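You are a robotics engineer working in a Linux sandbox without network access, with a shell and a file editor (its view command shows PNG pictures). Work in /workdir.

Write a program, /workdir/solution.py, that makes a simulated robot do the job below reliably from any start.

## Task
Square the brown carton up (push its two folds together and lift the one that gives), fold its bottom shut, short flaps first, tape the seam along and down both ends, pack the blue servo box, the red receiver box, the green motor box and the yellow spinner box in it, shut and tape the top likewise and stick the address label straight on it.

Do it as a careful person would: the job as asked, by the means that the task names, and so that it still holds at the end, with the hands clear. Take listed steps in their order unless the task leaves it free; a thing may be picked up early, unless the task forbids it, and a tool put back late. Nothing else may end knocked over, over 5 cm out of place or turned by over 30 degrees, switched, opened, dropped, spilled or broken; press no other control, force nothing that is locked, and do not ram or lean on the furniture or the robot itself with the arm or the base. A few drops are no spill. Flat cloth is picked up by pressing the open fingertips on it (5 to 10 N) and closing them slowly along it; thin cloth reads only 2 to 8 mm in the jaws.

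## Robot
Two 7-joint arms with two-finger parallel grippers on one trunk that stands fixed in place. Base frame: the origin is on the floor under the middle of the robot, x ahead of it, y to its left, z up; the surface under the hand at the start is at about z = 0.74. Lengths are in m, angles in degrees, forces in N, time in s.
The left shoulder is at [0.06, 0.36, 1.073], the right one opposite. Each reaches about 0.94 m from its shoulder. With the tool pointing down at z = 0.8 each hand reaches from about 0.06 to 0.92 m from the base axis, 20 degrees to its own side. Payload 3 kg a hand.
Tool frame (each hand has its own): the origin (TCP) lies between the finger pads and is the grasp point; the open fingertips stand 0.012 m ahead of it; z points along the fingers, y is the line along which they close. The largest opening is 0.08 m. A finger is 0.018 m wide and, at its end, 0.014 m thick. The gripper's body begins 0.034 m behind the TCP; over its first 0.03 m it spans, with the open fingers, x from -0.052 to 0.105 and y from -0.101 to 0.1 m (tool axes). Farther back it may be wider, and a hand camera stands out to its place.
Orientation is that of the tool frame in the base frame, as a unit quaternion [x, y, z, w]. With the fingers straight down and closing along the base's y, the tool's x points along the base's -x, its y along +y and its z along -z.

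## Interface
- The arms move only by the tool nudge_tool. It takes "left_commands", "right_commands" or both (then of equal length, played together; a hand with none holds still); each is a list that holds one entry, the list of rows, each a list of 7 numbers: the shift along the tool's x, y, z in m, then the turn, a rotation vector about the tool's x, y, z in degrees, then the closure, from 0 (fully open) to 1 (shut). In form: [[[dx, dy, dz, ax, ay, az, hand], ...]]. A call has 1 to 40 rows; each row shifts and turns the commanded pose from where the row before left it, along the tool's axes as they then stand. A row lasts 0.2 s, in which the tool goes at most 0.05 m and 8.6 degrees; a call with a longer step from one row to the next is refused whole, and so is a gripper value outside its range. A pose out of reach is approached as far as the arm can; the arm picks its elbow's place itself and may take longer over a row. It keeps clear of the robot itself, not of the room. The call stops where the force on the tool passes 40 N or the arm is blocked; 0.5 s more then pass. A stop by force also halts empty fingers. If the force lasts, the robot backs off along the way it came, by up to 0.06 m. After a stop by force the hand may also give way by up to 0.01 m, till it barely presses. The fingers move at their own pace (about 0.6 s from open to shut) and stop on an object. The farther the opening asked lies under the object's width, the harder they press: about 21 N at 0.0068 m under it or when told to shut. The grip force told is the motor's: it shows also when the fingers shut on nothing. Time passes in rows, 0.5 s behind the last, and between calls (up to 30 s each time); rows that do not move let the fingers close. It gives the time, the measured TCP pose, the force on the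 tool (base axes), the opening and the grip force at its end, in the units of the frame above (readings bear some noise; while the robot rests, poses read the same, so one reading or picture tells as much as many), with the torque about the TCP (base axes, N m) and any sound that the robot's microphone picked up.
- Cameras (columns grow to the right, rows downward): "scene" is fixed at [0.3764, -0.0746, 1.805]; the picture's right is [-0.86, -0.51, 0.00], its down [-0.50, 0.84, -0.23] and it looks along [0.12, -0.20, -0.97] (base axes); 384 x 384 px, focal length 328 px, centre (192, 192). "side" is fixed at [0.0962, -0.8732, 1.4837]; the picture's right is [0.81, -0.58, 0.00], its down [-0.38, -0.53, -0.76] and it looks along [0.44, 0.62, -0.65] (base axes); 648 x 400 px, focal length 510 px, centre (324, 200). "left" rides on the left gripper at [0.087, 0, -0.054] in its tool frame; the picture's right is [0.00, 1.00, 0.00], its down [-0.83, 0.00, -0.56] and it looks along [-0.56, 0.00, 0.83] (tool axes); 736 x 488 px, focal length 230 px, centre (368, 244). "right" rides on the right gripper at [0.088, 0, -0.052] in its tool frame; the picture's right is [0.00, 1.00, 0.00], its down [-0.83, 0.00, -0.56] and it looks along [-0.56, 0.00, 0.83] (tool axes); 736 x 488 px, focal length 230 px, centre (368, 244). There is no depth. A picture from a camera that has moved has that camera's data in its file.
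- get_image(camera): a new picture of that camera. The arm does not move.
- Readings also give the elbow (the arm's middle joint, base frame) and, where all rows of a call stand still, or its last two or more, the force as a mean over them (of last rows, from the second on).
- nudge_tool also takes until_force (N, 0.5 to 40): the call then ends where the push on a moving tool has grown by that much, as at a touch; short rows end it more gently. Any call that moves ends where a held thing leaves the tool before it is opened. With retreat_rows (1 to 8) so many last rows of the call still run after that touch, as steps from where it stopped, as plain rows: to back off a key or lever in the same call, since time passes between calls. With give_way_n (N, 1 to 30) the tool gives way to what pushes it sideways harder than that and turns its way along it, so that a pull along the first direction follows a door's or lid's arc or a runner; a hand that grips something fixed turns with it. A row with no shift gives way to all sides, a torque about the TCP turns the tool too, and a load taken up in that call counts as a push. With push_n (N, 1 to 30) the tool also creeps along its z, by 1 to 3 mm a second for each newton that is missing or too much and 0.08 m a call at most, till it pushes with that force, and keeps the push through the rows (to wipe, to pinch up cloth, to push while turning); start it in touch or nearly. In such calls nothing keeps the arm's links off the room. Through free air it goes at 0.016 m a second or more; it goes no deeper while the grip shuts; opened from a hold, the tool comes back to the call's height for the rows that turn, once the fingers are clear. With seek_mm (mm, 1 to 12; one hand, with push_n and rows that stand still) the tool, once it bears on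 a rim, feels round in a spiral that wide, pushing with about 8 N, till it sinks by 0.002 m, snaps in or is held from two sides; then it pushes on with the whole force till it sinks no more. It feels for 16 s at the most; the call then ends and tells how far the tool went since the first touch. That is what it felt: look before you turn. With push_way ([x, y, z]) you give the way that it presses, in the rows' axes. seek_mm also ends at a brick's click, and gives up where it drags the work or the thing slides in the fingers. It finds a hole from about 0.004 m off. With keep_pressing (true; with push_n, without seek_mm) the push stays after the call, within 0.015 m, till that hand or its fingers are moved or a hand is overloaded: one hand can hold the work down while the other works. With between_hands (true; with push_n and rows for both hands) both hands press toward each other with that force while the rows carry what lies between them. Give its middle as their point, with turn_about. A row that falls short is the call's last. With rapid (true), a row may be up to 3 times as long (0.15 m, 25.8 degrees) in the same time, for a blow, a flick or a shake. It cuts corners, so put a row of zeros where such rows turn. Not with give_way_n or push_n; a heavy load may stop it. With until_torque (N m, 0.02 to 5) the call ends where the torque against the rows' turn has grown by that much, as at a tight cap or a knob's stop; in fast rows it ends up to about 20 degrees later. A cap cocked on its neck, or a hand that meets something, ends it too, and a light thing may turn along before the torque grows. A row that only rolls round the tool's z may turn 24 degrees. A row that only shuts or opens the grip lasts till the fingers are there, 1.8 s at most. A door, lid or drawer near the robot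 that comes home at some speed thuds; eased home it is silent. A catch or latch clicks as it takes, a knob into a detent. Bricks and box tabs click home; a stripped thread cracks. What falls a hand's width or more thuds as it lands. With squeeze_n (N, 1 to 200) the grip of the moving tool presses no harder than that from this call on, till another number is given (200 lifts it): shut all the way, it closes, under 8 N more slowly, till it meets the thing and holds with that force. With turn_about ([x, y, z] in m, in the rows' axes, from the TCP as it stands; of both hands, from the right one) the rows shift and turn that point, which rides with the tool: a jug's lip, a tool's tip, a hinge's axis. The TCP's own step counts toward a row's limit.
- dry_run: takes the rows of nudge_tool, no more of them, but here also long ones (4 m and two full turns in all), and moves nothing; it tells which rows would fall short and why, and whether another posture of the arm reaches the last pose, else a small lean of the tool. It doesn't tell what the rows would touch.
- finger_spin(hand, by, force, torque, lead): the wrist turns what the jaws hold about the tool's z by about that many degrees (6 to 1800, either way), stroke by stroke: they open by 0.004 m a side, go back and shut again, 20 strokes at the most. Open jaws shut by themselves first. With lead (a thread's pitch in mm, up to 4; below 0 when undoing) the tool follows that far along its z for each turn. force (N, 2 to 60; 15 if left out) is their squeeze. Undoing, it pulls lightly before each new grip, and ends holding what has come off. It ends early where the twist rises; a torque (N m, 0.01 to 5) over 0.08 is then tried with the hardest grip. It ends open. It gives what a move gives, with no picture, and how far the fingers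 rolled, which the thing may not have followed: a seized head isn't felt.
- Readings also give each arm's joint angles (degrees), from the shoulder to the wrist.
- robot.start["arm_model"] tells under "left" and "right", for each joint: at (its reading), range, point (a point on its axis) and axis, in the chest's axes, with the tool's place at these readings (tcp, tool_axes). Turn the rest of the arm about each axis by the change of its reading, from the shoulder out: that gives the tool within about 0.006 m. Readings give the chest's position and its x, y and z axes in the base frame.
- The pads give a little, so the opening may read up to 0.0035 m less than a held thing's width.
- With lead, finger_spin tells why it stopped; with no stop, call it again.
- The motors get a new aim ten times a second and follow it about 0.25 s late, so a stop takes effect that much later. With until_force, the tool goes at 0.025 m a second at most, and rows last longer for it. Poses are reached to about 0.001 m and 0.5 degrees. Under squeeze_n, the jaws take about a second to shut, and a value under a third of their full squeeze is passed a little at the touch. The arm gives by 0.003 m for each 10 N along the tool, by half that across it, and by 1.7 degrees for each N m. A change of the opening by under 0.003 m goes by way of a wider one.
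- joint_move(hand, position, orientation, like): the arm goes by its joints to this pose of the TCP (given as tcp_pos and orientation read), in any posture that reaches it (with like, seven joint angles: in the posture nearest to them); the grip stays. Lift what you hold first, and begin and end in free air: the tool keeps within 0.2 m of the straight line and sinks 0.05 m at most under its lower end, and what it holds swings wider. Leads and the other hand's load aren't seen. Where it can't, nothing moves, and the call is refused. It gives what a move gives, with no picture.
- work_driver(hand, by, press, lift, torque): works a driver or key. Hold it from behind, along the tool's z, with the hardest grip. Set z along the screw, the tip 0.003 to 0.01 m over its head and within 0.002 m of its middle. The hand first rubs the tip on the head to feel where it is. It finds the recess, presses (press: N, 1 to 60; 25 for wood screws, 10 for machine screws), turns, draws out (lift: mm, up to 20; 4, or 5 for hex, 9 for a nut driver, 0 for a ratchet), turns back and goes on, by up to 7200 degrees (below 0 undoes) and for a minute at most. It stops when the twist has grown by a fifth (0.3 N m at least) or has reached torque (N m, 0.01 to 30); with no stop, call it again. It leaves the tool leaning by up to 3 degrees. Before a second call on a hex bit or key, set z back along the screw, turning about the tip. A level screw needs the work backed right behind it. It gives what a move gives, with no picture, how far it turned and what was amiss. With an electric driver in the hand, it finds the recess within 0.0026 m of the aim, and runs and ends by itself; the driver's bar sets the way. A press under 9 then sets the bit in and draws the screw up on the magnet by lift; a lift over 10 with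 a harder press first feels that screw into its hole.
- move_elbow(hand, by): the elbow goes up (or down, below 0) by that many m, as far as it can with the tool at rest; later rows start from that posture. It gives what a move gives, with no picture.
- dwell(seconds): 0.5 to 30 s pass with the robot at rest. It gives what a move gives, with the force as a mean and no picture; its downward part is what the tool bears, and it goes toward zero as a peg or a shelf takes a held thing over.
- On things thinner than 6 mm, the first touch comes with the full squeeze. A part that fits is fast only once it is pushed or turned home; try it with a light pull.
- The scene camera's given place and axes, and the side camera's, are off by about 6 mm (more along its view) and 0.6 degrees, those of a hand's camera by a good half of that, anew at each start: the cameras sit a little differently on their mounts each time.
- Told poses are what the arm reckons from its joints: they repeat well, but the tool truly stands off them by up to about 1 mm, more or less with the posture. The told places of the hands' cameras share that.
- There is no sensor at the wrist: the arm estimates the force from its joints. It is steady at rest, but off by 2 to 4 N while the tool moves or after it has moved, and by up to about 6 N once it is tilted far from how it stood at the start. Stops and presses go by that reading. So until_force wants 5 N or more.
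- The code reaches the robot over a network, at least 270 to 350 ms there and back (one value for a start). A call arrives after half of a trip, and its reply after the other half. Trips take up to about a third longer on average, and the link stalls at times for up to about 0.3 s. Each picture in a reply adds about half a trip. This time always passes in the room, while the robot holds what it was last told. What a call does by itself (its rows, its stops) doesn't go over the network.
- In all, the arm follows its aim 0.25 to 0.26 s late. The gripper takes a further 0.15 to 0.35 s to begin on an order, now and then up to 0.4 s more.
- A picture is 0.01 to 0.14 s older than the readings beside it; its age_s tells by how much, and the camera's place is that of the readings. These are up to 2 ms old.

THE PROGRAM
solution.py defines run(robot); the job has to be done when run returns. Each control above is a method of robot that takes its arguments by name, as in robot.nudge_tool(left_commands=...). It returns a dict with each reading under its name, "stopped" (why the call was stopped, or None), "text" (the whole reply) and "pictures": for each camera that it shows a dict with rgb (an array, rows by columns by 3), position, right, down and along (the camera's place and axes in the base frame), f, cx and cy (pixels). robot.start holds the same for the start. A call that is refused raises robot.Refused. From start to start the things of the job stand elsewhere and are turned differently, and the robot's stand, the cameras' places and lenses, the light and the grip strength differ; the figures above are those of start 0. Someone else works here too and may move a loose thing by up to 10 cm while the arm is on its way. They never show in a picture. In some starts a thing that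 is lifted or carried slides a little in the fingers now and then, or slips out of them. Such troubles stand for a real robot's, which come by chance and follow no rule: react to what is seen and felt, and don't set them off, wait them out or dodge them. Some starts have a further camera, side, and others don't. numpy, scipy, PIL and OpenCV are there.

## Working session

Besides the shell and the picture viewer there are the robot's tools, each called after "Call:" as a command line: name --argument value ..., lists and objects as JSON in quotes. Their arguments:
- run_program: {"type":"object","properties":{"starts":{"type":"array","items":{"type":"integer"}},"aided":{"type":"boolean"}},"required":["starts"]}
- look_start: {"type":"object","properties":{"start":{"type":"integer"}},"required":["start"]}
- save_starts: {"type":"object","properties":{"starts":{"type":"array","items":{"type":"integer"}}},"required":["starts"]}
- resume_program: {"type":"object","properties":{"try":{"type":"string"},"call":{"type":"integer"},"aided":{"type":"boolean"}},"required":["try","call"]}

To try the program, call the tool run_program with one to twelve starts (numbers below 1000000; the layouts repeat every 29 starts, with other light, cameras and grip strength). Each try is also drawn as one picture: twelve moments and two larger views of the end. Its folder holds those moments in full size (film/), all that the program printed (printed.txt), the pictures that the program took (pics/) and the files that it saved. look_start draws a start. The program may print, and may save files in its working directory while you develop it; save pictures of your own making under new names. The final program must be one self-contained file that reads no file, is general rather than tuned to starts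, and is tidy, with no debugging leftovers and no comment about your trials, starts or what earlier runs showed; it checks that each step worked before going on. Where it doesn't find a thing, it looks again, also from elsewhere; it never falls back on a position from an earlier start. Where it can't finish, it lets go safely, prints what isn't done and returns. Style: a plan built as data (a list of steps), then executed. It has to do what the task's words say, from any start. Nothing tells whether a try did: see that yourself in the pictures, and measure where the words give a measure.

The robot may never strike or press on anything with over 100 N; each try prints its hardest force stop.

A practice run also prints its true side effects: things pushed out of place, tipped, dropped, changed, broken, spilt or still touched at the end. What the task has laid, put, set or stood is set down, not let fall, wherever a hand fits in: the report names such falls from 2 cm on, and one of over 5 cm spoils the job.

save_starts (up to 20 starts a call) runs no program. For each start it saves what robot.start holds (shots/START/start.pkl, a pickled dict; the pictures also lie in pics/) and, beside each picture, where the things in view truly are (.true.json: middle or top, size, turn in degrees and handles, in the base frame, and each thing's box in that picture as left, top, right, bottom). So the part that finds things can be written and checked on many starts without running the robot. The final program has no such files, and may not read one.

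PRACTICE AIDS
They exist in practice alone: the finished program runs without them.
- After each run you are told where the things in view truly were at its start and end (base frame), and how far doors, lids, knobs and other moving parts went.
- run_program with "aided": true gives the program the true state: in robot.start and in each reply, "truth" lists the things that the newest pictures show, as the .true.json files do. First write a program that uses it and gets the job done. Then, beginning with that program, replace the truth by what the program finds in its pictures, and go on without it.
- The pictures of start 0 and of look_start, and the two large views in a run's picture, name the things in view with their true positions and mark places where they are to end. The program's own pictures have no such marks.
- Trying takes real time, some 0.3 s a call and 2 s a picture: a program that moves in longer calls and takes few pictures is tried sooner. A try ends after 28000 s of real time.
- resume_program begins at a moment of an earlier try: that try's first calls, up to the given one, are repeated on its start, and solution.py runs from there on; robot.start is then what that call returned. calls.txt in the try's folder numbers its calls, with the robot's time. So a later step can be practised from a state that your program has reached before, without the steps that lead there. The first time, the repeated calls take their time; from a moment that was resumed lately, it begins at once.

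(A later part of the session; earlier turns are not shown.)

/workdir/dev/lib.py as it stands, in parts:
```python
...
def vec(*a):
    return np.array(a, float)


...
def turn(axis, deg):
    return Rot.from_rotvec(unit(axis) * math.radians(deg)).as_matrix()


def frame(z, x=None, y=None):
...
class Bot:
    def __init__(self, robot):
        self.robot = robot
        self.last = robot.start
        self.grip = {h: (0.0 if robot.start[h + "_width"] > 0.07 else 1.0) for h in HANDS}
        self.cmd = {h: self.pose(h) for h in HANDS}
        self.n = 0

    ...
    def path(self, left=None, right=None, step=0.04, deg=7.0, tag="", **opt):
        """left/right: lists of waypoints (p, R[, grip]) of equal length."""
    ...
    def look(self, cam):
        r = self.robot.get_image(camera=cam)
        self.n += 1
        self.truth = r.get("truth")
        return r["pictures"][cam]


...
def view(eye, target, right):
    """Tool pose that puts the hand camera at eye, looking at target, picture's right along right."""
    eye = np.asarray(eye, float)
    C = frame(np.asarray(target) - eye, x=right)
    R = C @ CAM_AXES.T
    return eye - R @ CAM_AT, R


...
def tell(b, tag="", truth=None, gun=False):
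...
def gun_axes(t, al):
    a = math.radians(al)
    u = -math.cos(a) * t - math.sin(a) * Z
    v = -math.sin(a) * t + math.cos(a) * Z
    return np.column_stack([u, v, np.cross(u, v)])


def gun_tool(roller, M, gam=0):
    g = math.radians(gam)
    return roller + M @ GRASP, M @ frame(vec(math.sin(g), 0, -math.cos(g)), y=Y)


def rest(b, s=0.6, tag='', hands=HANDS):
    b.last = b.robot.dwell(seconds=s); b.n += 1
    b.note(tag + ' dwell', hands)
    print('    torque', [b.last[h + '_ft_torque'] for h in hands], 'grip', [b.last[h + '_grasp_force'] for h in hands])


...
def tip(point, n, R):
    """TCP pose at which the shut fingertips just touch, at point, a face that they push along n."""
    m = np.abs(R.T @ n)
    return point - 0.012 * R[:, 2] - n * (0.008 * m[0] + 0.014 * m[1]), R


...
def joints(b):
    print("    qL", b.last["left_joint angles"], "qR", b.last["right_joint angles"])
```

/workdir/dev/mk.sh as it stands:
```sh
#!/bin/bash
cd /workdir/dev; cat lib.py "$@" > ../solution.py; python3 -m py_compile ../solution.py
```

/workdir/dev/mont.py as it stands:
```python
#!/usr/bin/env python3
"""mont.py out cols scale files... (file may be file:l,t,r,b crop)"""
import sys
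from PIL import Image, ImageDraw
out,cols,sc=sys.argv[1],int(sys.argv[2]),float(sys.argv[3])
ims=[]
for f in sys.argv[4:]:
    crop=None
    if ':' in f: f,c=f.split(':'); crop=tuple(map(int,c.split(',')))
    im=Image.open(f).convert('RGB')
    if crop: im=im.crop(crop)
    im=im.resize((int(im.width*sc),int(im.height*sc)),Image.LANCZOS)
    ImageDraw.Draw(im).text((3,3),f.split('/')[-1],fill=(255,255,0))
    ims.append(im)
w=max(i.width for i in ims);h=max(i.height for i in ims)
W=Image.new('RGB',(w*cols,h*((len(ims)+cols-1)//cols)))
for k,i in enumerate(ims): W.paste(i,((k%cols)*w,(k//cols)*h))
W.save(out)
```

```bash
cd /workdir; ls runs/023_start10/pics/*.png; python3 dev/mont.py /tmp/a.png 2 1.0 $(ls runs/023_start10/pics/*left.png) $(ls runs/023_start10/pics/*side.png | tail -1)
```

```text
runs/023_start10/pics/109_side.png
runs/023_start10/pics/113_left.png
runs/023_start10/pics/114_side.png
runs/023_start10/pics/115_right.png
runs/023_start10/pics/117_left.png
runs/023_start10/pics/118_side.png
runs/023_start10/pics/119_right.png
runs/023_start10/pics/121_left.png
runs/023_start10/pics/122_side.png
runs/023_start10/pics/123_right.png
```

View /tmp/a.png

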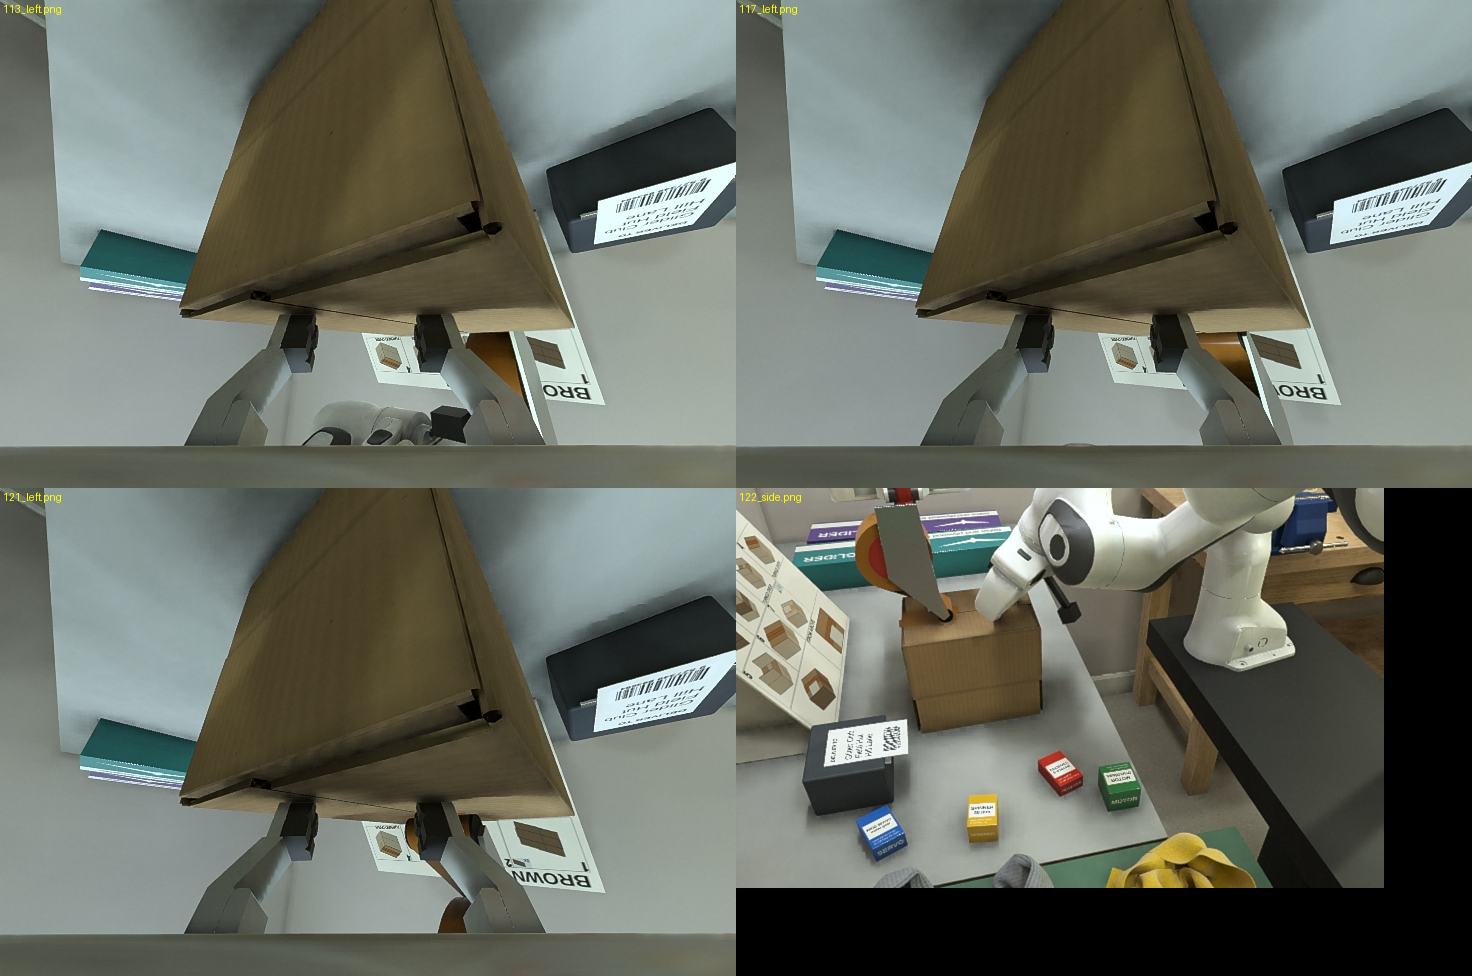

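```bash
cd /workdir; python3 dev/mont.py /tmp/a.png 3 4.0 runs/023_start10/pics/114_side.png:110,60,240,190 runs/023_start10/pics/118_side.png:110,60,240,190 runs/023_start10/pics/122_side.png:140,70,270,200;  python3 dev/mont.py /tmp/b.png 3 0.7 runs/023_start10/pics/*right.png; python3 -c "
from PIL import Image
a=Image.open('/tmp/a.png');b=Image.open('/tmp/b.png');c=Image.new('RGB',(max(a.width,b.width),a.height+b.height));c.paste(a,(0,0));c.paste(b,(0,a.height));c.save('/tmp/a.png')"
```

```text
(no output)
```

View /tmp/a.png

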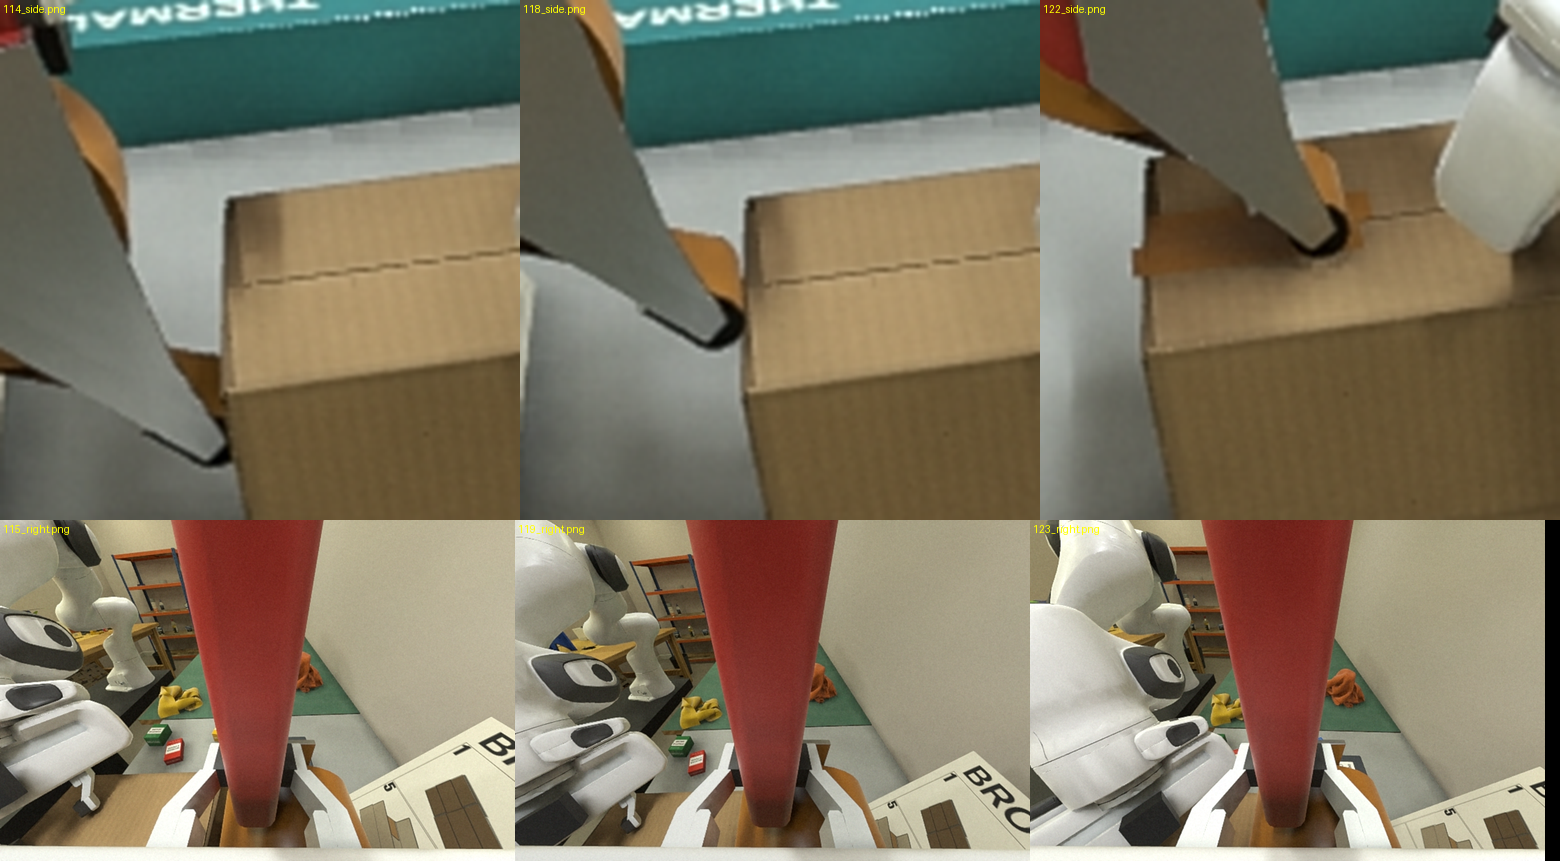

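```bash
cd /workdir; cat > dev/e10.py <<'EOF'

def run(robot):
    b = Bot(robot); tell(b)
    c=vec(0.568,-0.309,0.9187); t=turn(Z,2)@-X; H=0.1085; r=0.012; a=np.cross(t,Z)
    def G(s,z,al): return gun_tool(c+t*s+Z*z,gun_axes(t,al))
    def g(seq,**k):
        ok=b.path(right=[G(*s) for s in seq],**k); tell(b,gun=0); return ok
    g([(-H-0.05,0.06,95),(-H-0.03,-0.055,95)],step=0.03,deg=5)
    g([(-H-r-0.004,-0.055,95),(-H-r+0.006,-0.055,95)],step=0.003)
    g([(-H-r+0.006,-0.025,95)],step=0.006)
    g([(-H-r+0.006,0,95)],step=0.006)
    e=r-0.003
    g([(-H-e*math.cos(a),e*math.sin(a),95) for a in np.radians([22,45,67,90])]+[(-H+0.07,e,90)],step=0.006)
    R2=turn(t,50)@frame(-Z,x=a)
    print('R2z',R2[:,2],'a',a)
    def side(up,out=0): return tip(c+a*(0.058+out)+Z*up,-Z,R2)+(1,)
    p,R=b.cmd['left']
    b.path(left=[(p+Z*0.02,R)],step=0.004); tell(b)
    b.path(left=[(p+Z*0.04+a*0.08,R),side(0.03,0.03),side(0.01)]); b.path(left=[side(-0.004)],step=0.004); tell(b); joints(b)
    g([(0,e,70),(H-0.02,e-0.002,40),(H,e-0.002,35)],step=0.008,deg=3)
    e=r-0.005
    g([(H+e*math.cos(a),e*math.sin(a),35) for a in np.radians([67,45,22,0])]+[(H+e,-0.03,35)],step=0.006)
    g([(H+e,-0.06,35)],step=0.006); b.look('side'); joints(b)
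    g([(H+e,-0.06,45)],deg=2)
    g([(H+e,-0.06,55)],deg=2)
    g([(H+e+0.004,-0.06,62)],deg=2); b.look('side')
    g([(H+e+0.06,-0.06,62)],step=0.006); b.look('side')
    g([(H+e+0.06,0.05,62)],step=0.02)
    p,R=b.cmd['left']
    b.path(left=[(p+Z*0.03+a*0.02,R)],step=0.01); tell(b)
    b.path(left=[view(c+vec(0.2,0.17,0.1),c+vec(0.08,0,-0.02),-X)]); b.look('left')
    b.path(left=[view(c+vec(-0.2,0.17,0.1),c+vec(-0.08,0,-0.02),-X)]); b.look('left'); b.look('side'); b.look('scene')
    print([t['name'] for t in b.truth])
EOF
sed -i 's/view(c+vec(0.2,0.17,0.1),c+vec(0.08,0,-0.02),-X)/view(c+vec(0.19,0.2,0.08),c+vec(0.1,0,-0.02),X)/; s/view(c+vec(-0.2,0.17,0.1),c+vec(-0.08,0,-0.02),-X)/view(c+vec(-0.18,0.2,0.08),c+vec(-0.1,0,-0.02),X)/' dev/e10.py
dev/mk.sh e10.py
```

```text
(no output)
```

Call:
resume_program --try "022_start10" --call 76 --aided true

```text
start 10: the program ran to its end; ended at 325 s after 27 calls; force stops 0; side effects: parcel gun is still touched; picture: runs/024_start10/film.png
truly, at the start (base frame, m): brown carton middle [0.538, -0.269, 0.742], turned -90.0 degrees; blue servo box middle [0.733, -0.023, 0.754], turned -156.0 degrees; brown carton inside top [0.494, -0.269, 0.818], turned -90.0 degrees; red receiver box middle [0.469, -0.076, 0.752], turned -161.0 degrees; green motor box middle [0.393, -0.022, 0.76], turned -1.0 degrees; yellow spinner box middle [0.595, -0.012, 0.758], turned 171.0 degrees; address label middle [0.743, -0.144, 0.815], turned -90.0 degrees; brown carton back bottom flap middle [0.449, -0.419, 0.751], turned to 0.0 degrees (shut 90.0, open 0.0); brown carton back wall middle [0.538, -0.419, 0.751], turned to 178.0 degrees (shut 90.0, open 0.0); brown carton back top flap middle [0.627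, -0.419, 0.751], turned to 0.0 degrees (shut 90.0, open 0.0); grey sock middle [0.705, 0.126, 0.771], its own corners (two of the hem, then the upper outer ends) [[0.659, 0.146, 0.743], [0.695, 0.106, 0.754], [0.713, 0.134, 0.741], [0.73, 0.181, 0.742]], the middle of its top edge [0.713, 0.139, 0.83], 22% lying open; red tape gun middle [0.582, -0.66, 0.769], turned 10.0 degrees; grey sock middle [0.561, 0.13, 0.769], its own corners (two of the hem, then the upper outer ends) [[0.535, 0.095, 0.745], [0.59, 0.147, 0.749], [0.548, 0.166, 0.75], [0.593, 0.171, 0.75]], the middle of its top edge [0.559, 0.091, 0.775], 21% lying open; brown carton front bottom flap middle [0.449, -0.269, 0.742], turned to 0.0 degrees (shut 90.0, open 0.0); brown carton left bottom flap middle [0.453, -0.239, 0.748], turned to 0.0 degrees (shut 90.0, open 0.0); brown carton left wall middle [0.538, -0.239, 0.748], turned to 2.0 degrees (shut 90.0, open 0.0)
truly, at the end (base frame, m): brown carton middle [0.568, -0.23, 0.866], turned -178.0 degrees; blue servo box middle [0.733, -0.023, 0.754], turned -156.0 degrees; brown carton inside top [0.57, -0.306, 0.911], turned -178.0 degrees; red receiver box middle [0.469, -0.076, 0.752], turned -161.0 degrees; green motor box middle [0.393, -0.022, 0.76], turned -1.0 degrees; yellow spinner box middle [0.595, -0.012, 0.758], turned 171.0 degrees; address label middle [0.743, -0.144, 0.815], turned -90.0 degrees; red tape gun middle [0.375, -0.315, 1.111], turned 3.0 degrees; brown carton right bottom flap middle [0.498, -0.31, 0.911], turned to 92.9 degrees (shut 90.0, open 0.0); brown carton right wall middle [0.46, -0.31, 0.866], turned to 87.4 degrees (shut 90.0, open 0.0); brown carton front bottom flap middle [0.569, -0.268, 0.917],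 turned to 90.4 degrees (shut 90.0, open 0.0); brown carton back bottom flap middle [0.565, -0.345, 0.917], turned to 90.4 degrees (shut 90.0, open 0.0); brown carton right top flap middle [0.46, -0.31, 0.782], turned to -0.0 degrees (shut 90.0, open 0.0); brown carton left bottom flap middle [0.635, -0.303, 0.911], turned to 93.5 degrees (shut 90.0, open 0.0); brown carton front top flap middle [0.568, -0.231, 0.778], turned to 1.6 degrees (shut 90.0, open 0.0); brown carton left wall middle [0.674, -0.303, 0.866], turned to 87.4 degrees (shut 90.0, open 0.0)
truly, parts that move: brown carton back bottom flap turns from 90 (shut) to 0 (open) degrees: 0 at the start, 0 to 90.4 on the way, 90.4 at the end; brown carton back wall turns from 90 (shut) to 0 (open) degrees: 178 at the start, 92.6 to 178 on the way, 92.6 at the end; brown carton back top flap turns from 90 (shut) to 0 (open) degrees: 0 at the start, 0 to 0 on the way, 0 at the end; brown carton front bottom flap turns from 90 (shut) to 0 (open) degrees: 0 at the start, 0 to 90.4 on the way, 90.4 at the end; brown carton left bottom flap turns from 90 (shut) to 0 (open) degrees: 0 at the start, 0 to 93.6 on the way, 93.5 at the end; brown carton left wall turns from 90 (shut) to 0 (open) degrees: 2 at the start, 2 to 87.4 on the way, 87.4 at the end; brown carton right bottom flap turns from 90 (shut) to 0 (open) degrees: 93 at the start, 92.9 to 93 on the way, 92.9 at the end; brown carton right wall turns from 90 (shut) to 0 (open) degrees: 87.4 at the start, 87.4 to 87.4 on the way, 87.4 at the end
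b=90 Lb=94 Lw=87 Rb=93 Rt=-0 Rw=87 
[7] t287 |L 565,-241,938 e-0,1,-4 F-6,-2,-1 w0.0
[8] t289 |L 565,-242,933 e-1,0,5 F-7,-2,16 w0.0
   T : C[0.568, -0.233, 0.866] y-178 t90 Bb=90 Bw=93 Fb=90 Ft=0 Lb=94 Lw=87 Rb=93 Rw=87 
    qL [0.6, 63.2, 57.6, 94.3, -25.6, 11.7, -40.8] qR [-21.6, 19.9, 6.0, 107.8, 77.3, 102.6, 51.3]
[9] t294 |R 482,-308,1106 e1,0,4 F2,1,11 w22.2 SND heard: rip, rip, rip
[10] t299 |R 326,-313,1061 e0,0,1 F2,1,3 w22.2 SND heard: rip, rip, rip
   T : C[0.568, -0.233, 0.866] y-178 t90 Bb=90 Bw=93 Fb=90 Ft=0 Lb=94 Lw=87 Rb=93 Rw=87 
[11] t302 |R 318,-313,1026 e0,1,3 F0,1,9 w26.2
   T : C[0.568, -0.233, 0.866] y-178 t90 Bb=90 Bw=93 Fb=90 Ft=0 Lb=94 Lw=87 Rb=93 Rw=87 
[12] t304 |R 318,-313,996 e-0,0,3 F0,1,12 w30.8 SND heard: rip
   T : C[0.568, -0.233, 0.866] y-178 t90 Bb=90 Bw=93 Fb=90 Ft=0 Lb=94 Lw=87 Rb=93 Rw=87 
    qL [0.6, 63.2, 57.6, 94.2, -25.6, 11.7, -40.8] qR [-29.5, -5.1, -5.0, 161.1, 56.1, 103.7, -37.6]
[14] t306 |R 344,-312,1018 e0,1,3 F-2,1,12 w32.1 SND heard: rip
   T : C[0.568, -0.233, 0.866] y-178 t90 Bb=90 Bw=93 Fb=90 Ft=0 Lb=94 Lw=87 Rb=93 Rw=87 
[15] t308 |R 373,-311,1036 e0,1,5 F-1,0,15 w33.8 SND heard: rip
   T : C[0.568, -0.233, 0.866] y-178 t90 Bb=90 Bw=93 Fb=90 Ft=0 Lb=94 Lw=87 Rb=93 Rw=87 
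[16] t310 |R 391,-311,1046 e1,0,7 F-2,-1,21 w35.0 SND heard: rip
   T : C[0.568, -0.233, 0.866] y-178 t90 Bb=90 Bw=93 Fb=90 Ft=0 Lb=94 Lw=87 Rb=93 Rw=87 
[18] t313 |R 336,-313,1045 e2,1,6 F4,0,16 w35.5 SND heard: rip, rip
   T : C[0.568, -0.233, 0.866] y-178 t90 Bb=90 Bw=93 Fb=90 Ft=0 Lb=94 Lw=87 Rb=93 Rw=87 
[20] t316 |R 334,-313,1150 e0,0,1 F0,0,-3 w22.0 SND heard: rip, snap
   T : C[0.568, -0.233, 0.866] y-178 t90 Bb=90 Bw=93 Fb=90 Ft=0 Lb=94 Lw=87 Rb=93 Rw=87 
[21] t318 |L 564,-221,955 e-1,0,-4 F-5,-4,-4 w0.0
   T : C[0.568, -0.23, 0.866] y-178 t90 Bb=90 Bw=93 Fb=90 Ft=2 Lb=94 Lw=87 Rb=93 Rw=87 
[22] t320 |L 675,-208,981 e-48,-3,-16 F-4,-2,1 w0.0
   SHORT ['left hand out of reach, approached as far as the arm can: row 4 (row 4: the arm is stretched; short by 0.016 m and 3.0 degrees)']
[24] t323 |L 419,-207,997 e-0,-1,0 F-4,-1,-2 w0.0
['brown carton', 'blue servo box', 'brown carton inside', 'red receiver box', 'green motor box', 'yellow spinner box', 'address label', 'red tape gun', 'brown carton right bottom flap', 'brown carton right wall', 'brown carton front bottom flap', 'brown carton back bottom flap', 'brown carton right top flap', 'brown carton left bottom flap', 'brown carton back wall', 'brown carton front top flap']
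```

```bash
cd /workdir; head -22 runs/024_start10/printed.txt | cut -c1-150; ls runs/024_start10/pics/*.png; python3 dev/mont.py /tmp/a.png 2 1.0 $(ls runs/024_start10/pics/*left.png) $(ls runs/024_start10/pics/*side.png | tail -4)
```

```text
   T : C[0.569, -0.232, 0.866] y-178 t90 Bb=90 Bw=93 Fb=90 Ft=1 Lb=94 Rb=93 Rt=-0 Rw=87 
[1] t271 |R 756,-299,1048 e0,-1,1 F2,-0,-2 w21.9
   T : C[0.569, -0.232, 0.866] y-178 t90 Bb=90 Bw=93 Fb=90 Ft=1 Lb=94 Rb=93 Rt=-0 Rw=87 
[2] t274 |R 732,-300,1049 e1,-0,2 F6,0,-3 w21.9
   T : C[0.568, -0.232, 0.866] y-179 t90 Bb=90 Bw=93 Fb=90 Ft=1 Lb=94 Rb=93 Rt=-0 Rw=87 
[3] t275 |R 732,-300,1078 e1,-1,1 F5,1,-2 w21.9
   T : C[0.568, -0.232, 0.867] y-179 t90 Bb=90 Bw=93 Fb=90 Ft=1 Lb=94 Rb=93 Rt=-0 Rw=87 
[4] t277 |R 732,-300,1104 e0,-1,2 F4,1,-1 w21.9
   T : C[0.568, -0.232, 0.866] y-179 t90 Bb=90 Bw=93 Fb=90 Ft=1 Lb=94 Rb=93 Rt=-0 Rw=87 
[5] t282 |R 640,-303,1118 e1,-0,3 F4,1,8 w21.9 SND heard: rip, rip
   T : C[0.568, -0.232, 0.866] y-179 t90 Bb=90 Bw=93 Fb=90 Ft=1 Lb=94 Rb=93 Rt=-0 Rw=87 
R2z [ 0.02673457 -0.76557779 -0.64278761] a [-0.0348995   0.99939083  0.        ]
[6] t284 |L 505,-296,950 e-1,-0,-4 F-3,-2,-2 w0.0
   T : C[0.568, -0.233, 0.866] y-178 t90 Bb=90 Bw=93 Fb=90 Lb=94 Lw=87 Rb=93 Rt=-0 Rw=87 
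[7] t287 |L 565,-241,938 e-0,1,-4 F-6,-2,-1 w0.0
[8] t289 |L 565,-242,933 e-1,0,5 F-7,-2,16 w0.0
   T : C[0.568, -0.233, 0.866] y-178 t90 Bb=90 Bw=93 Fb=90 Ft=0 Lb=94 Lw=87 Rb=93 Rw=87 
    qL [0.6, 63.2, 57.6, 94.3, -25.6, 11.7, -40.8] qR [-21.6, 19.9, 6.0, 107.8, 77.3, 102.6, 51.3]
[9] t294 |R 482,-308,1106 e1,0,4 F2,1,11 w22.2 SND heard: rip, rip, rip
[10] t299 |R 326,-313,1061 e0,0,1 F2,1,3 w22.2 SND heard: rip, rip, rip
   T : C[0.568, -0.233, 0.866] y-178 t90 Bb=90 Bw=93 Fb=90 Ft=0 Lb=94 Lw=87 Rb=93 Rw=87 
[11] t302 |R 318,-313,1026 e0,1,3 F0,1,9 w26.2
runs/024_start10/pics/110_side.png
runs/024_start10/pics/125_side.png
runs/024_start10/pics/129_side.png
runs/024_start10/pics/131_side.png
runs/024_start10/pics/136_left.png
runs/024_start10/pics/138_left.png
runs/024_start10/pics/139_side.png
runs/024_start10/pics/140_scene.png
```

View /tmp/a.png

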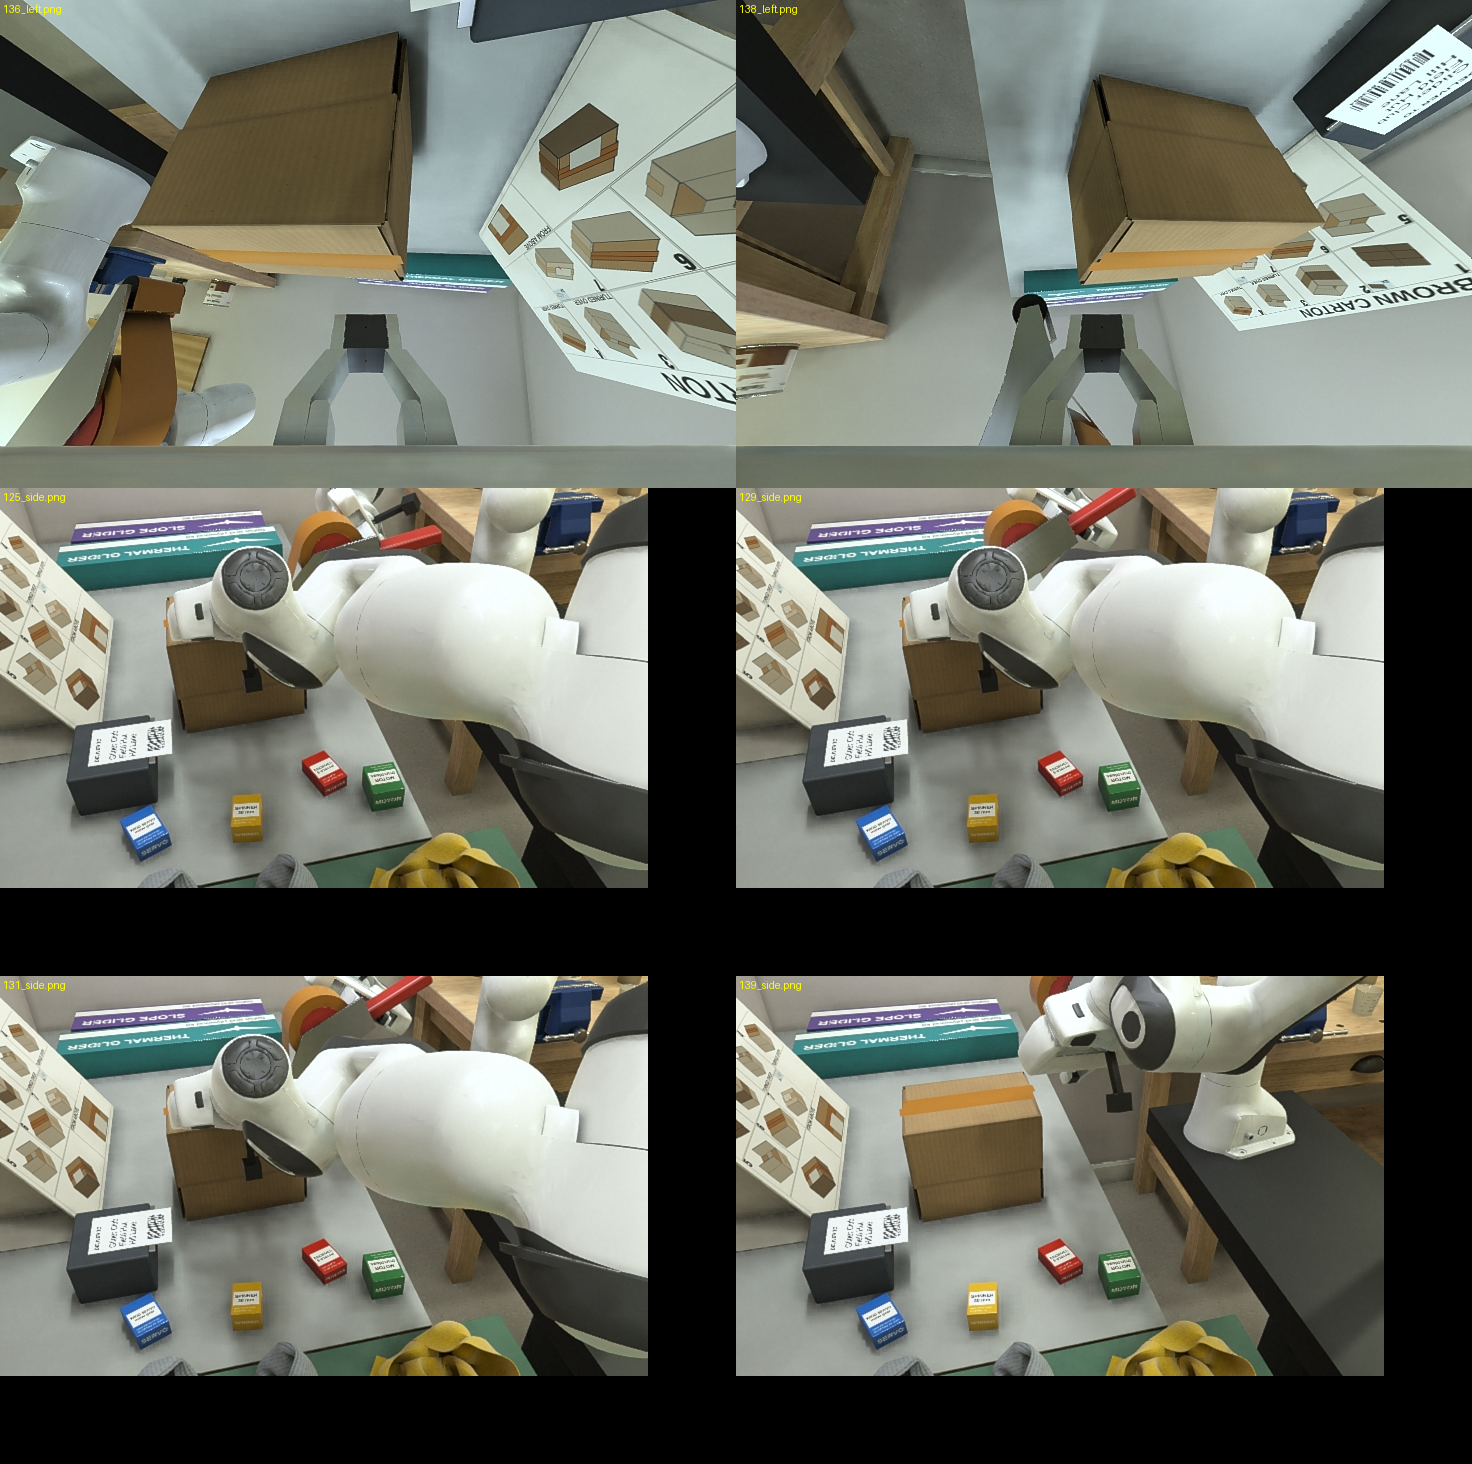

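```bash
cd /workdir; cat > dev/e11.py <<'EOF'

def run(robot):
    b = Bot(robot)
    c=vec(0.568,-0.309,0.9187); t=turn(Z,2)@-X; H=0.1085; r=0.012; a=np.cross(t,Z)
    def G(s,z,al): return gun_tool(c+t*s+Z*z,gun_axes(t,al))
    def g(seq,**k):
        ok=b.path(right=[G(*s) for s in seq],**k); return 'heard' in b.last['text']
    p,R=b.cmd['left']; b.path(left=[(p-Z*0.003,R)])
    g([(-H-0.05,0.06,95),(-H-0.03,-0.055,95)],step=0.03,deg=5)
    for al,d in [(95,0.009),(95,0.013),(115,0.006),(115,0.012),(130,0.01)]:
        print('TEST',al,d)
        g([(-H-r-0.01,-0.05,al)],step=0.02,deg=5)
        h=g([(-H-r-0.003,-0.05,al),(-H-r+d,-0.05,al)],step=0.003); rest(b,1.0,hands=['right'])
        h|='heard' in b.last['text']
        h|=g([(-H-r+d,-0.008,al)],step=0.005); tell(b)
        if h: break
        g([(-H-r-0.01,-0.008,al)],step=0.005)
    g([(-H-r-0.03,0.05,al)],step=0.01)
    g([(-H-r-0.03,0.15,90)],step=0.02)
    b.look('side'); b.look('scene')
EOF
dev/mk.sh e11.py
```

```text
(no output)
```

Call:
resume_program --try "022_start10" --call 76 --aided true

```text
start 10: the program ran to its end; ended at 330 s after 31 calls; force stops 0; side effects: parcel front bottom is still touched; parcel gun is still touched; picture: runs/025_start10/film.png
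truly, at the start (base frame, m): brown carton middle [0.538, -0.269, 0.742], turned -90.0 degrees; blue servo box middle [0.733, -0.023, 0.754], turned -156.0 degrees; brown carton inside top [0.494, -0.269, 0.818], turned -90.0 degrees; red receiver box middle [0.469, -0.076, 0.752], turned -161.0 degrees; green motor box middle [0.393, -0.022, 0.76], turned -1.0 degrees; yellow spinner box middle [0.595, -0.012, 0.758], turned 171.0 degrees; address label middle [0.743, -0.144, 0.815], turned -90.0 degrees; brown carton back bottom flap middle [0.449, -0.419, 0.751], turned to 0.0 degrees (shut 90.0, open 0.0); brown carton back wall middle [0.538, -0.419, 0.751], turned to 178.0 degrees (shut 90.0, open 0.0); brown carton back top flap middle [0.627, -0.419, 0.751], turned to 0.0 degrees (shut 90.0, open 0.0); grey sock middle [0.705, 0.126, 0.771], its own corners (two of the hem, then the upper outer ends) [[0.659, 0.146, 0.743], [0.695, 0.106, 0.754], [0.713, 0.134, 0.741], [0.73, 0.181, 0.742]], the middle of its top edge [0.713, 0.139, 0.83], 22% lying open; red tape gun middle [0.582, -0.66, 0.769], turned 10.0 degrees; grey sock middle [0.561, 0.13, 0.769], its own corners (two of the hem, then the upper outer ends) [[0.535, 0.095, 0.745], [0.59, 0.147, 0.749], [0.548, 0.166, 0.75], [0.593, 0.171, 0.75]], the middle of its top edge [0.559, 0.091, 0.775], 21% lying open; brown carton front bottom flap middle [0.449, -0.269, 0.742], turned to 0.0 degrees (shut 90.0, open 0.0); brown carton left bottom flap middle [0.453, -0.239, 0.748], turned to 0.0 degrees (shut 90.0, open 0.0); brown carton left wall middle [0.538, -0.239, 0.748], turned to 2.0 degrees (shut 90.0, open 0.0)
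truly, at the end (base frame, m): brown carton middle [0.558, -0.25, 0.866], turned 178.0 degrees; blue servo box middle [0.733, -0.023, 0.754], turned -156.0 degrees; brown carton inside top [0.556, -0.327, 0.911], turned 178.0 degrees; red receiver box middle [0.469, -0.076, 0.752], turned -161.0 degrees; green motor box middle [0.393, -0.022, 0.76], turned -1.0 degrees; yellow spinner box middle [0.595, -0.012, 0.758], turned 171.0 degrees; address label middle [0.743, -0.144, 0.815], turned -90.0 degrees; brown carton right bottom flap middle [0.491, -0.323, 0.911], turned to 93.0 degrees (shut 90.0, open 0.0); brown carton front bottom flap middle [0.557, -0.288, 0.917], turned to 90.4 degrees (shut 90.0, open 0.0); red tape gun middle [0.768, -0.301, 1.209], turned 118.0 degrees; brown carton right wall middle [0.452, -0.324, 0.866], turned to 92.4 degrees (shut 90.0, open 0.0); brown carton back bottom flap middle [0.561, -0.373, 0.94], turned to 53.0 degrees (shut 90.0, open 0.0); brown carton left bottom flap middle [0.628, -0.331, 0.911], turned to 93.5 degrees (shut 90.0, open 0.0); brown carton back wall middle [0.56, -0.404, 0.866], turned to 87.6 degrees (shut 90.0, open 0.0); brown carton right top flap middle [0.452, -0.323, 0.781], turned to -0.0 degrees (shut 90.0, open 0.0); brown carton front top flap middle [0.558, -0.249, 0.778], turned to -1.7 degrees (shut 90.0, open 0.0)
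truly, parts that move: brown carton back bottom flap turns from 90 (shut) to 0 (open) degrees: 0 at the start, 0 to 90.2 on the way, 53 at the end; brown carton back wall turns from 90 (shut) to 0 (open) degrees: 178 at the start, 87.6 to 178 on the way, 87.6 at the end; brown carton back top flap turns from 90 (shut) to 0 (open) degrees: 0 at the start, 0 to 0 on the way, 0 at the end; brown carton front bottom flap turns from 90 (shut) to 0 (open) degrees: 0 at the start, 0 to 90.4 on the way, 90.4 at the end; brown carton left bottom flap turns from 90 (shut) to 0 (open) degrees: 0 at the start, 0 to 93.6 on the way, 93.5 at the end; brown carton left wall turns from 90 (shut) to 0 (open) degrees: 2 at the start, 2 to 2 on the way, 2 at the end; brown carton right bottom flap turns from 90 (shut) to 0 (open) degrees: 93 at the start, 92.9 to 93 on the way, 93 at the end; brown carton right wall turns from 90 (shut) to 0 (open) degrees: 87.4 at the start, 87.4 to 92.4 on the way, 92.4 at the end
[1] t266 |L 507,-296,933 e1,0,3 F1,0,11 w0.0
[2] t273 |R 755,-299,1048 e-0,-0,1 F0,2,-1 w21.9
TEST 95 0.009
[3] t274 |R 747,-299,1053 e-0,-1,1 F2,1,-3 w21.9
[4] t276 |R 729,-300,1053 e0,-1,1 F3,1,-2 w21.9
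[5] dwell t278 |R 729,-300,1053 e0,-0,1 F3,1,-3 w21.9
    torque [[-0.16, 0.41, 0.35]] grip [33.9]
[6] t281 |R 729,-300,1094 e0,-0,0 F2,1,-4 w21.9
   T : C[0.559, -0.25, 0.866] y178 t90 Bb=53 Bw=88 Fb=90 Ft=-2 Lb=94 Rb=93 Rt=-0 Rw=92 
[7] t282 |R 747,-299,1095 e-1,-1,0 F-1,-0,-2 w21.9
TEST 95 0.013
[8] t284 |R 747,-299,1053 e-0,0,1 F2,0,-1 w21.9
[9] t287 |R 725,-300,1053 e1,-0,1 F4,-0,-2 w21.9
[10] dwell t288 |R 725,-300,1053 e1,-0,1 F4,-1,-2 w21.9
    torque [[-0.45, -0.05, 0.16]] grip [33.7]
[11] t291 |R 725,-299,1095 e0,0,1 F5,1,-3 w21.9
   T : C[0.559, -0.25, 0.867] y178 t90 Bb=53 Bw=88 Fb=90 Ft=-2 Lb=94 Rb=93 Rt=-0 Rw=92 
[12] t293 |R 747,-299,1095 e-0,-0,1 F-0,1,-2 w21.9
TEST 115 0.006
[13] t295 |R 807,-297,1025 e-0,-1,0 F2,0,-2 w21.9
[14] t297 |R 791,-297,1024 e-0,0,-0 F1,1,-1 w21.9
[15] dwell t299 |R 791,-297,1024 e-0,0,0 F1,0,-1 w21.9
    torque [[-0.41, 0.22, 0.14]] grip [34.3]
[16] t301 |R 791,-297,1066 e-0,0,0 F0,1,-3 w21.9
   T : C[0.559, -0.25, 0.866] y178 t90 Bb=53 Bw=88 Fb=90 Ft=-2 Lb=94 Rb=93 Rt=-0 Rw=92 
[17] t303 |R 807,-296,1067 e-0,0,1 F1,0,-2 w21.9
TEST 115 0.012
[18] t305 |R 807,-296,1025 e-0,0,1 F2,0,-2 w21.9
[19] t307 |R 786,-298,1025 e0,-1,1 F5,1,-3 w21.9
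[20] dwell t309 |R 786,-298,1025 e0,-1,1 F5,1,-3 w21.9
    torque [[-0.1, -0.14, 0.35]] grip [33.9]
[21] t312 |R 785,-298,1066 e-0,-0,0 F5,0,-3 w21.9
   T : C[0.558, -0.25, 0.867] y178 t90 Bb=53 Bw=88 Fb=90 Ft=-2 Lb=94 Rb=93 Rt=-0 Rw=92 
[22] t313 |R 806,-297,1066 e-1,0,-0 F0,1,-2 w21.9
TEST 130 0.01
[23] t315 |R 839,-296,1000 e-5,-0,9 F0,0,-2 w21.9
   SHORT ['right hand out of reach, approached as far as the arm can: row 5 (row 5: the arm would meet the other arm; short by 0.011 m and 2.0 degrees)']
[24] t318 |R 824,-296,992 e0,-0,1 F4,1,-3 w21.9
[25] dwell t320 |R 824,-296,992 e0,-0,1 F5,1,-2 w21.9
    torque [[-0.19, -0.11, 0.36]] grip [34.2]
[26] t322 |R 824,-296,1034 e1,-0,1 F4,1,-2 w21.9
   T : C[0.558, -0.25, 0.866] y178 t90 Bb=53 Bw=88 Fb=90 Ft=-2 Lb=94 Rb=93 Rt=-0 Rw=92 
[27] t324 |R 842,-296,1034 e-2,-0,1 F1,1,-2 w21.9
[28] t326 |R 842,-296,1034 e-22,-1,-57 F1,0,-2 w21.9
   SHORT ['right hand out of reach, approached as far as the arm can: row 1 (row 1: the arm is stretched; short by 0.01 m and 0.0 degrees)']
[29] t329 |R 751,-299,1255 e0,-1,-1 F2,-1,-3 w21.9
```

```bash
cd /workdir; python3 - <<'EOF'
s=open('/workdir/dev/lib.py').read()
s=s.replace('''(0.0 if robot.start[h + "_width"] > 0.07 else 1.0)''','''(1.0 if robot.start[h + "_grasp_force"] > 5 else round(max(0.0, 1 - robot.start[h + "_width"] / 0.08), 2))''')
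open('/workdir/dev/lib.py','w').write(s)
EOF
sed -i 's/,(130,0.01)\]/]/' dev/e11.py; dev/mk.sh e11.py
```

```text
(no output)
```

Call:
resume_program --try "022_start10" --call 76 --aided true

```text
start 10: the program ran to its end; ended at 285 s after 10 calls; force stops 0; side effects: parcel back bottom is still touched; parcel front bottom is still touched; parcel gun is still touched; picture: runs/026_start10/film.png
truly, at the start (base frame, m): brown carton middle [0.538, -0.269, 0.742], turned -90.0 degrees; blue servo box middle [0.733, -0.023, 0.754], turned -156.0 degrees; brown carton inside top [0.494, -0.269, 0.818], turned -90.0 degrees; red receiver box middle [0.469, -0.076, 0.752], turned -161.0 degrees; green motor box middle [0.393, -0.022, 0.76], turned -1.0 degrees; yellow spinner box middle [0.595, -0.012, 0.758], turned 171.0 degrees; address label middle [0.743, -0.144, 0.815], turned -90.0 degrees; brown carton back bottom flap middle [0.449, -0.419, 0.751], turned to 0.0 degrees (shut 90.0, open 0.0); brown carton back wall middle [0.538, -0.419, 0.751], turned to 178.0 degrees (shut 90.0, open 0.0); brown carton back top flap middle [0.627, -0.419, 0.751], turned to 0.0 degrees (shut 90.0, open 0.0); grey sock middle [0.705, 0.126, 0.771], its own corners (two of the hem, then the upper outer ends) [[0.659, 0.146, 0.743], [0.695, 0.106, 0.754], [0.713, 0.134, 0.741], [0.73, 0.181, 0.742]], the middle of its top edge [0.713, 0.139, 0.83], 22% lying open; red tape gun middle [0.582, -0.66, 0.769], turned 10.0 degrees; grey sock middle [0.561, 0.13, 0.769], its own corners (two of the hem, then the upper outer ends) [[0.535, 0.095, 0.745], [0.59, 0.147, 0.749], [0.548, 0.166, 0.75], [0.593, 0.171, 0.75]], the middle of its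 top edge [0.559, 0.091, 0.775], 21% lying open; brown carton front bottom flap middle [0.449, -0.269, 0.742], turned to 0.0 degrees (shut 90.0, open 0.0); brown carton left bottom flap middle [0.453, -0.239, 0.748], turned to 0.0 degrees (shut 90.0, open 0.0); brown carton left wall middle [0.538, -0.239, 0.748], turned to 2.0 degrees (shut 90.0, open 0.0)
truly, at the end (base frame, m): brown carton middle [0.569, -0.233, 0.866], turned -179.0 degrees; blue servo box middle [0.733, -0.023, 0.754], turned -156.0 degrees; brown carton inside top [0.571, -0.309, 0.911], turned -179.0 degrees; red receiver box middle [0.469, -0.076, 0.752], turned -161.0 degrees; green motor box middle [0.393, -0.022, 0.76], turned -1.0 degrees; yellow spinner box middle [0.595, -0.012, 0.758], turned 171.0 degrees; address label middle [0.743, -0.144, 0.815], turned -90.0 degrees; brown carton right bottom flap middle [0.499, -0.313, 0.911], turned to 92.9 degrees (shut 90.0, open 0.0); brown carton front bottom flap middle [0.57, -0.271, 0.917], turned to 90.4 degrees (shut 90.0, open 0.0); red tape gun middle [0.768, -0.301, 1.21], turned 64.0 degrees; brown carton back bottom flap middle [0.565, -0.348, 0.917], turned to 90.4 degrees (shut 90.0, open 0.0); brown carton right wall middle [0.461, -0.312, 0.866], turned to 87.4 degrees (shut 90.0, open 0.0); brown carton back wall middle [0.566, -0.386, 0.866], turned to 92.6 degrees (shut 90.0, open 0.0); brown carton left bottom flap middle [0.636, -0.306, 0.911], turned to 93.6 degrees (shut 90.0, open 0.0); brown carton right top flap middle [0.461, -0.312, 0.781], turned to -0.0 degrees (shut 90.0, open 0.0); brown carton front top flap middle [0.569, -0.233, 0.778], turned to 0.4 degrees (shut 90.0, open 0.0)
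truly, parts that move: brown carton back bottom flap turns from 90 (shut) to 0 (open) degrees: 0 at the start, 0 to 90.4 on the way, 90.4 at the end; brown carton back wall turns from 90 (shut) to 0 (open) degrees: 178 at the start, 92.6 to 178 on the way, 92.6 at the end; brown carton back top flap turns from 90 (shut) to 0 (open) degrees: 0 at the start, 0 to 0 on the way, 0 at the end; brown carton front bottom flap turns from 90 (shut) to 0 (open) degrees: 0 at the start, 0 to 90.4 on the way, 90.4 at the end; brown carton left bottom flap turns from 90 (shut) to 0 (open) degrees: 0 at the start, 0 to 93.6 on the way, 93.6 at the end; brown carton left wall turns from 90 (shut) to 0 (open) degrees: 2 at the start, 2 to 2 on the way, 2 at the end; brown carton right bottom flap turns from 90 (shut) to 0 (open) degrees: 93 at the start, 92.9 to 93 on the way, 92.9 at the end; brown carton right wall turns from 90 (shut) to 0 (open) degrees: 87.4 at the start, 87.4 to 87.4 on the way, 87.4 at the end
[1] t265 |L 506,-296,933 e0,-0,3 F-0,1,12 w44.1
[2] t272 |R 756,-298,1048 e0,0,1 F1,1,-2 w21.9
TEST 95 0.009
[3] t273 |R 748,-299,1053 e0,-0,1 F1,1,-2 w21.9
[4] t275 |R 730,-300,1053 e2,-1,1 F7,0,-1 w21.9 SND heard: rip
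[5] dwell t277 |R 730,-300,1054 e2,-1,2 F7,1,-2 w22.0
    torque [[-0.18, -0.52, 0.41]] grip [34.1]
[6] t280 |R 730,-300,1095 e1,-1,1 F6,1,-4 w22.0 SND heard: rip
   T : C[0.569, -0.233, 0.867] y-179 t90 Bb=90 Bw=93 Fb=90 Ft=0 Lb=94 Rb=93 Rt=-0 Rw=87 
[7] t282 |R 767,-298,1153 e-1,-0,1 F0,-0,-3 w21.9
[8] t284 |R 750,-299,1256 e-1,-0,0 F1,0,-3 w21.9 SND heard: snap
```

```bash
cd /workdir; cat > dev/e10.py <<'EOF'

def run(robot):
    b = Bot(robot)
    c=vec(0.568,-0.309,0.9187); t=turn(Z,2)@-X; H=0.1085; r=0.012; a=np.cross(t,Z)
    def G(s,z,al): return gun_tool(c+t*s+Z*z,gun_axes(t,al))
    def g(seq,**k):
        ok=b.path(right=[G(*s) for s in seq],**k); return ok
    p,R=b.cmd['left']; b.path(left=[(p-Z*0.003,R)])
    g([(-H-0.05,0.06,100),(-H-0.03,-0.06,112)],step=0.03,deg=5)
    g([(-H-r-0.004,-0.06,112),(-H-r+0.009,-0.06,112)],step=0.003)
    g([(-H-r+0.009,-0.03,112)],step=0.006)
    g([(-H-r+0.009,-0.003,112)],step=0.006)
    g([(-H-r+0.009,0.004,112),(-H-r+0.009,0.008,110),(-H+0.002,0.009,100)],step=0.003)
    g([(-H+0.07,0.009,85)],step=0.006,deg=3); tell(b)
    R2=turn(t,50)@frame(-Z,x=a)
    def side(up,out=0): return tip(c+a*(0.058+out)+Z*up,-Z,R2)+(1,)
    p,R=b.cmd['left']
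    b.path(left=[(p+Z*0.02,R),(p+Z*0.04+a*0.08,R),side(0.03,0.03),side(0.01),side(0.003),side(-0.004)],step=0.02)
    g([(0.04,0.009,80),(H-0.03,0.008,70),(H,0.008,60)],step=0.008,deg=3)
    g([(H+r+0.003,0.008,55),(H+r+0.003,-0.004,20)],step=0.004,deg=4); joints(b)
    g([(H+r-0.005,-0.006,20)],step=0.003)
    g([(H+r-0.005,-0.03,20)],step=0.006)
    g([(H+r-0.005,-0.06,20)],step=0.006); joints(b); tell(b)
    g([(H+r+0.004,-0.062,25),(H+r+0.006,-0.062,55)],step=0.004,deg=3)
    g([(H+r+0.05,-0.062,55)],step=0.006)
    g([(H+r+0.06,0.05,62)],step=0.02)
    p,R=b.cmd['left']
    M=turn(Z,10); roller=vec(0.582,-0.66,0.769)+M@vec(0.1415,-0.0505,0)
    pg,Rg=gun_tool(roller,M)
    b.path(left=[(p+Z*0.03+a*0.02,R),(p+Z*0.1+a*0.15,R)],step=0.02); tell(b)
    b.path(right=[(vec(0.42,-0.55,1.15),None),(pg+Z*0.25,Rg),(pg+Z*0.02,Rg)],step=0.03)
    b.path(right=[(pg,Rg),(pg,Rg,0.3),(pg+Z*0.15,Rg)],step=0.006)
    b.path(left=[view(c+vec(-0.2,0.1,0.05),c+vec(-0.1,0,-0.03),X)],right=[view(c+vec(0.2,-0.08,0.05),c+vec(0.1,0,-0.03),-X-Y)])
    b.look('left'); b.look('right'); b.look('side'); tell(b,'',b.truth,1)
EOF
dev/mk.sh e10.py
```

```text
(no output)
```

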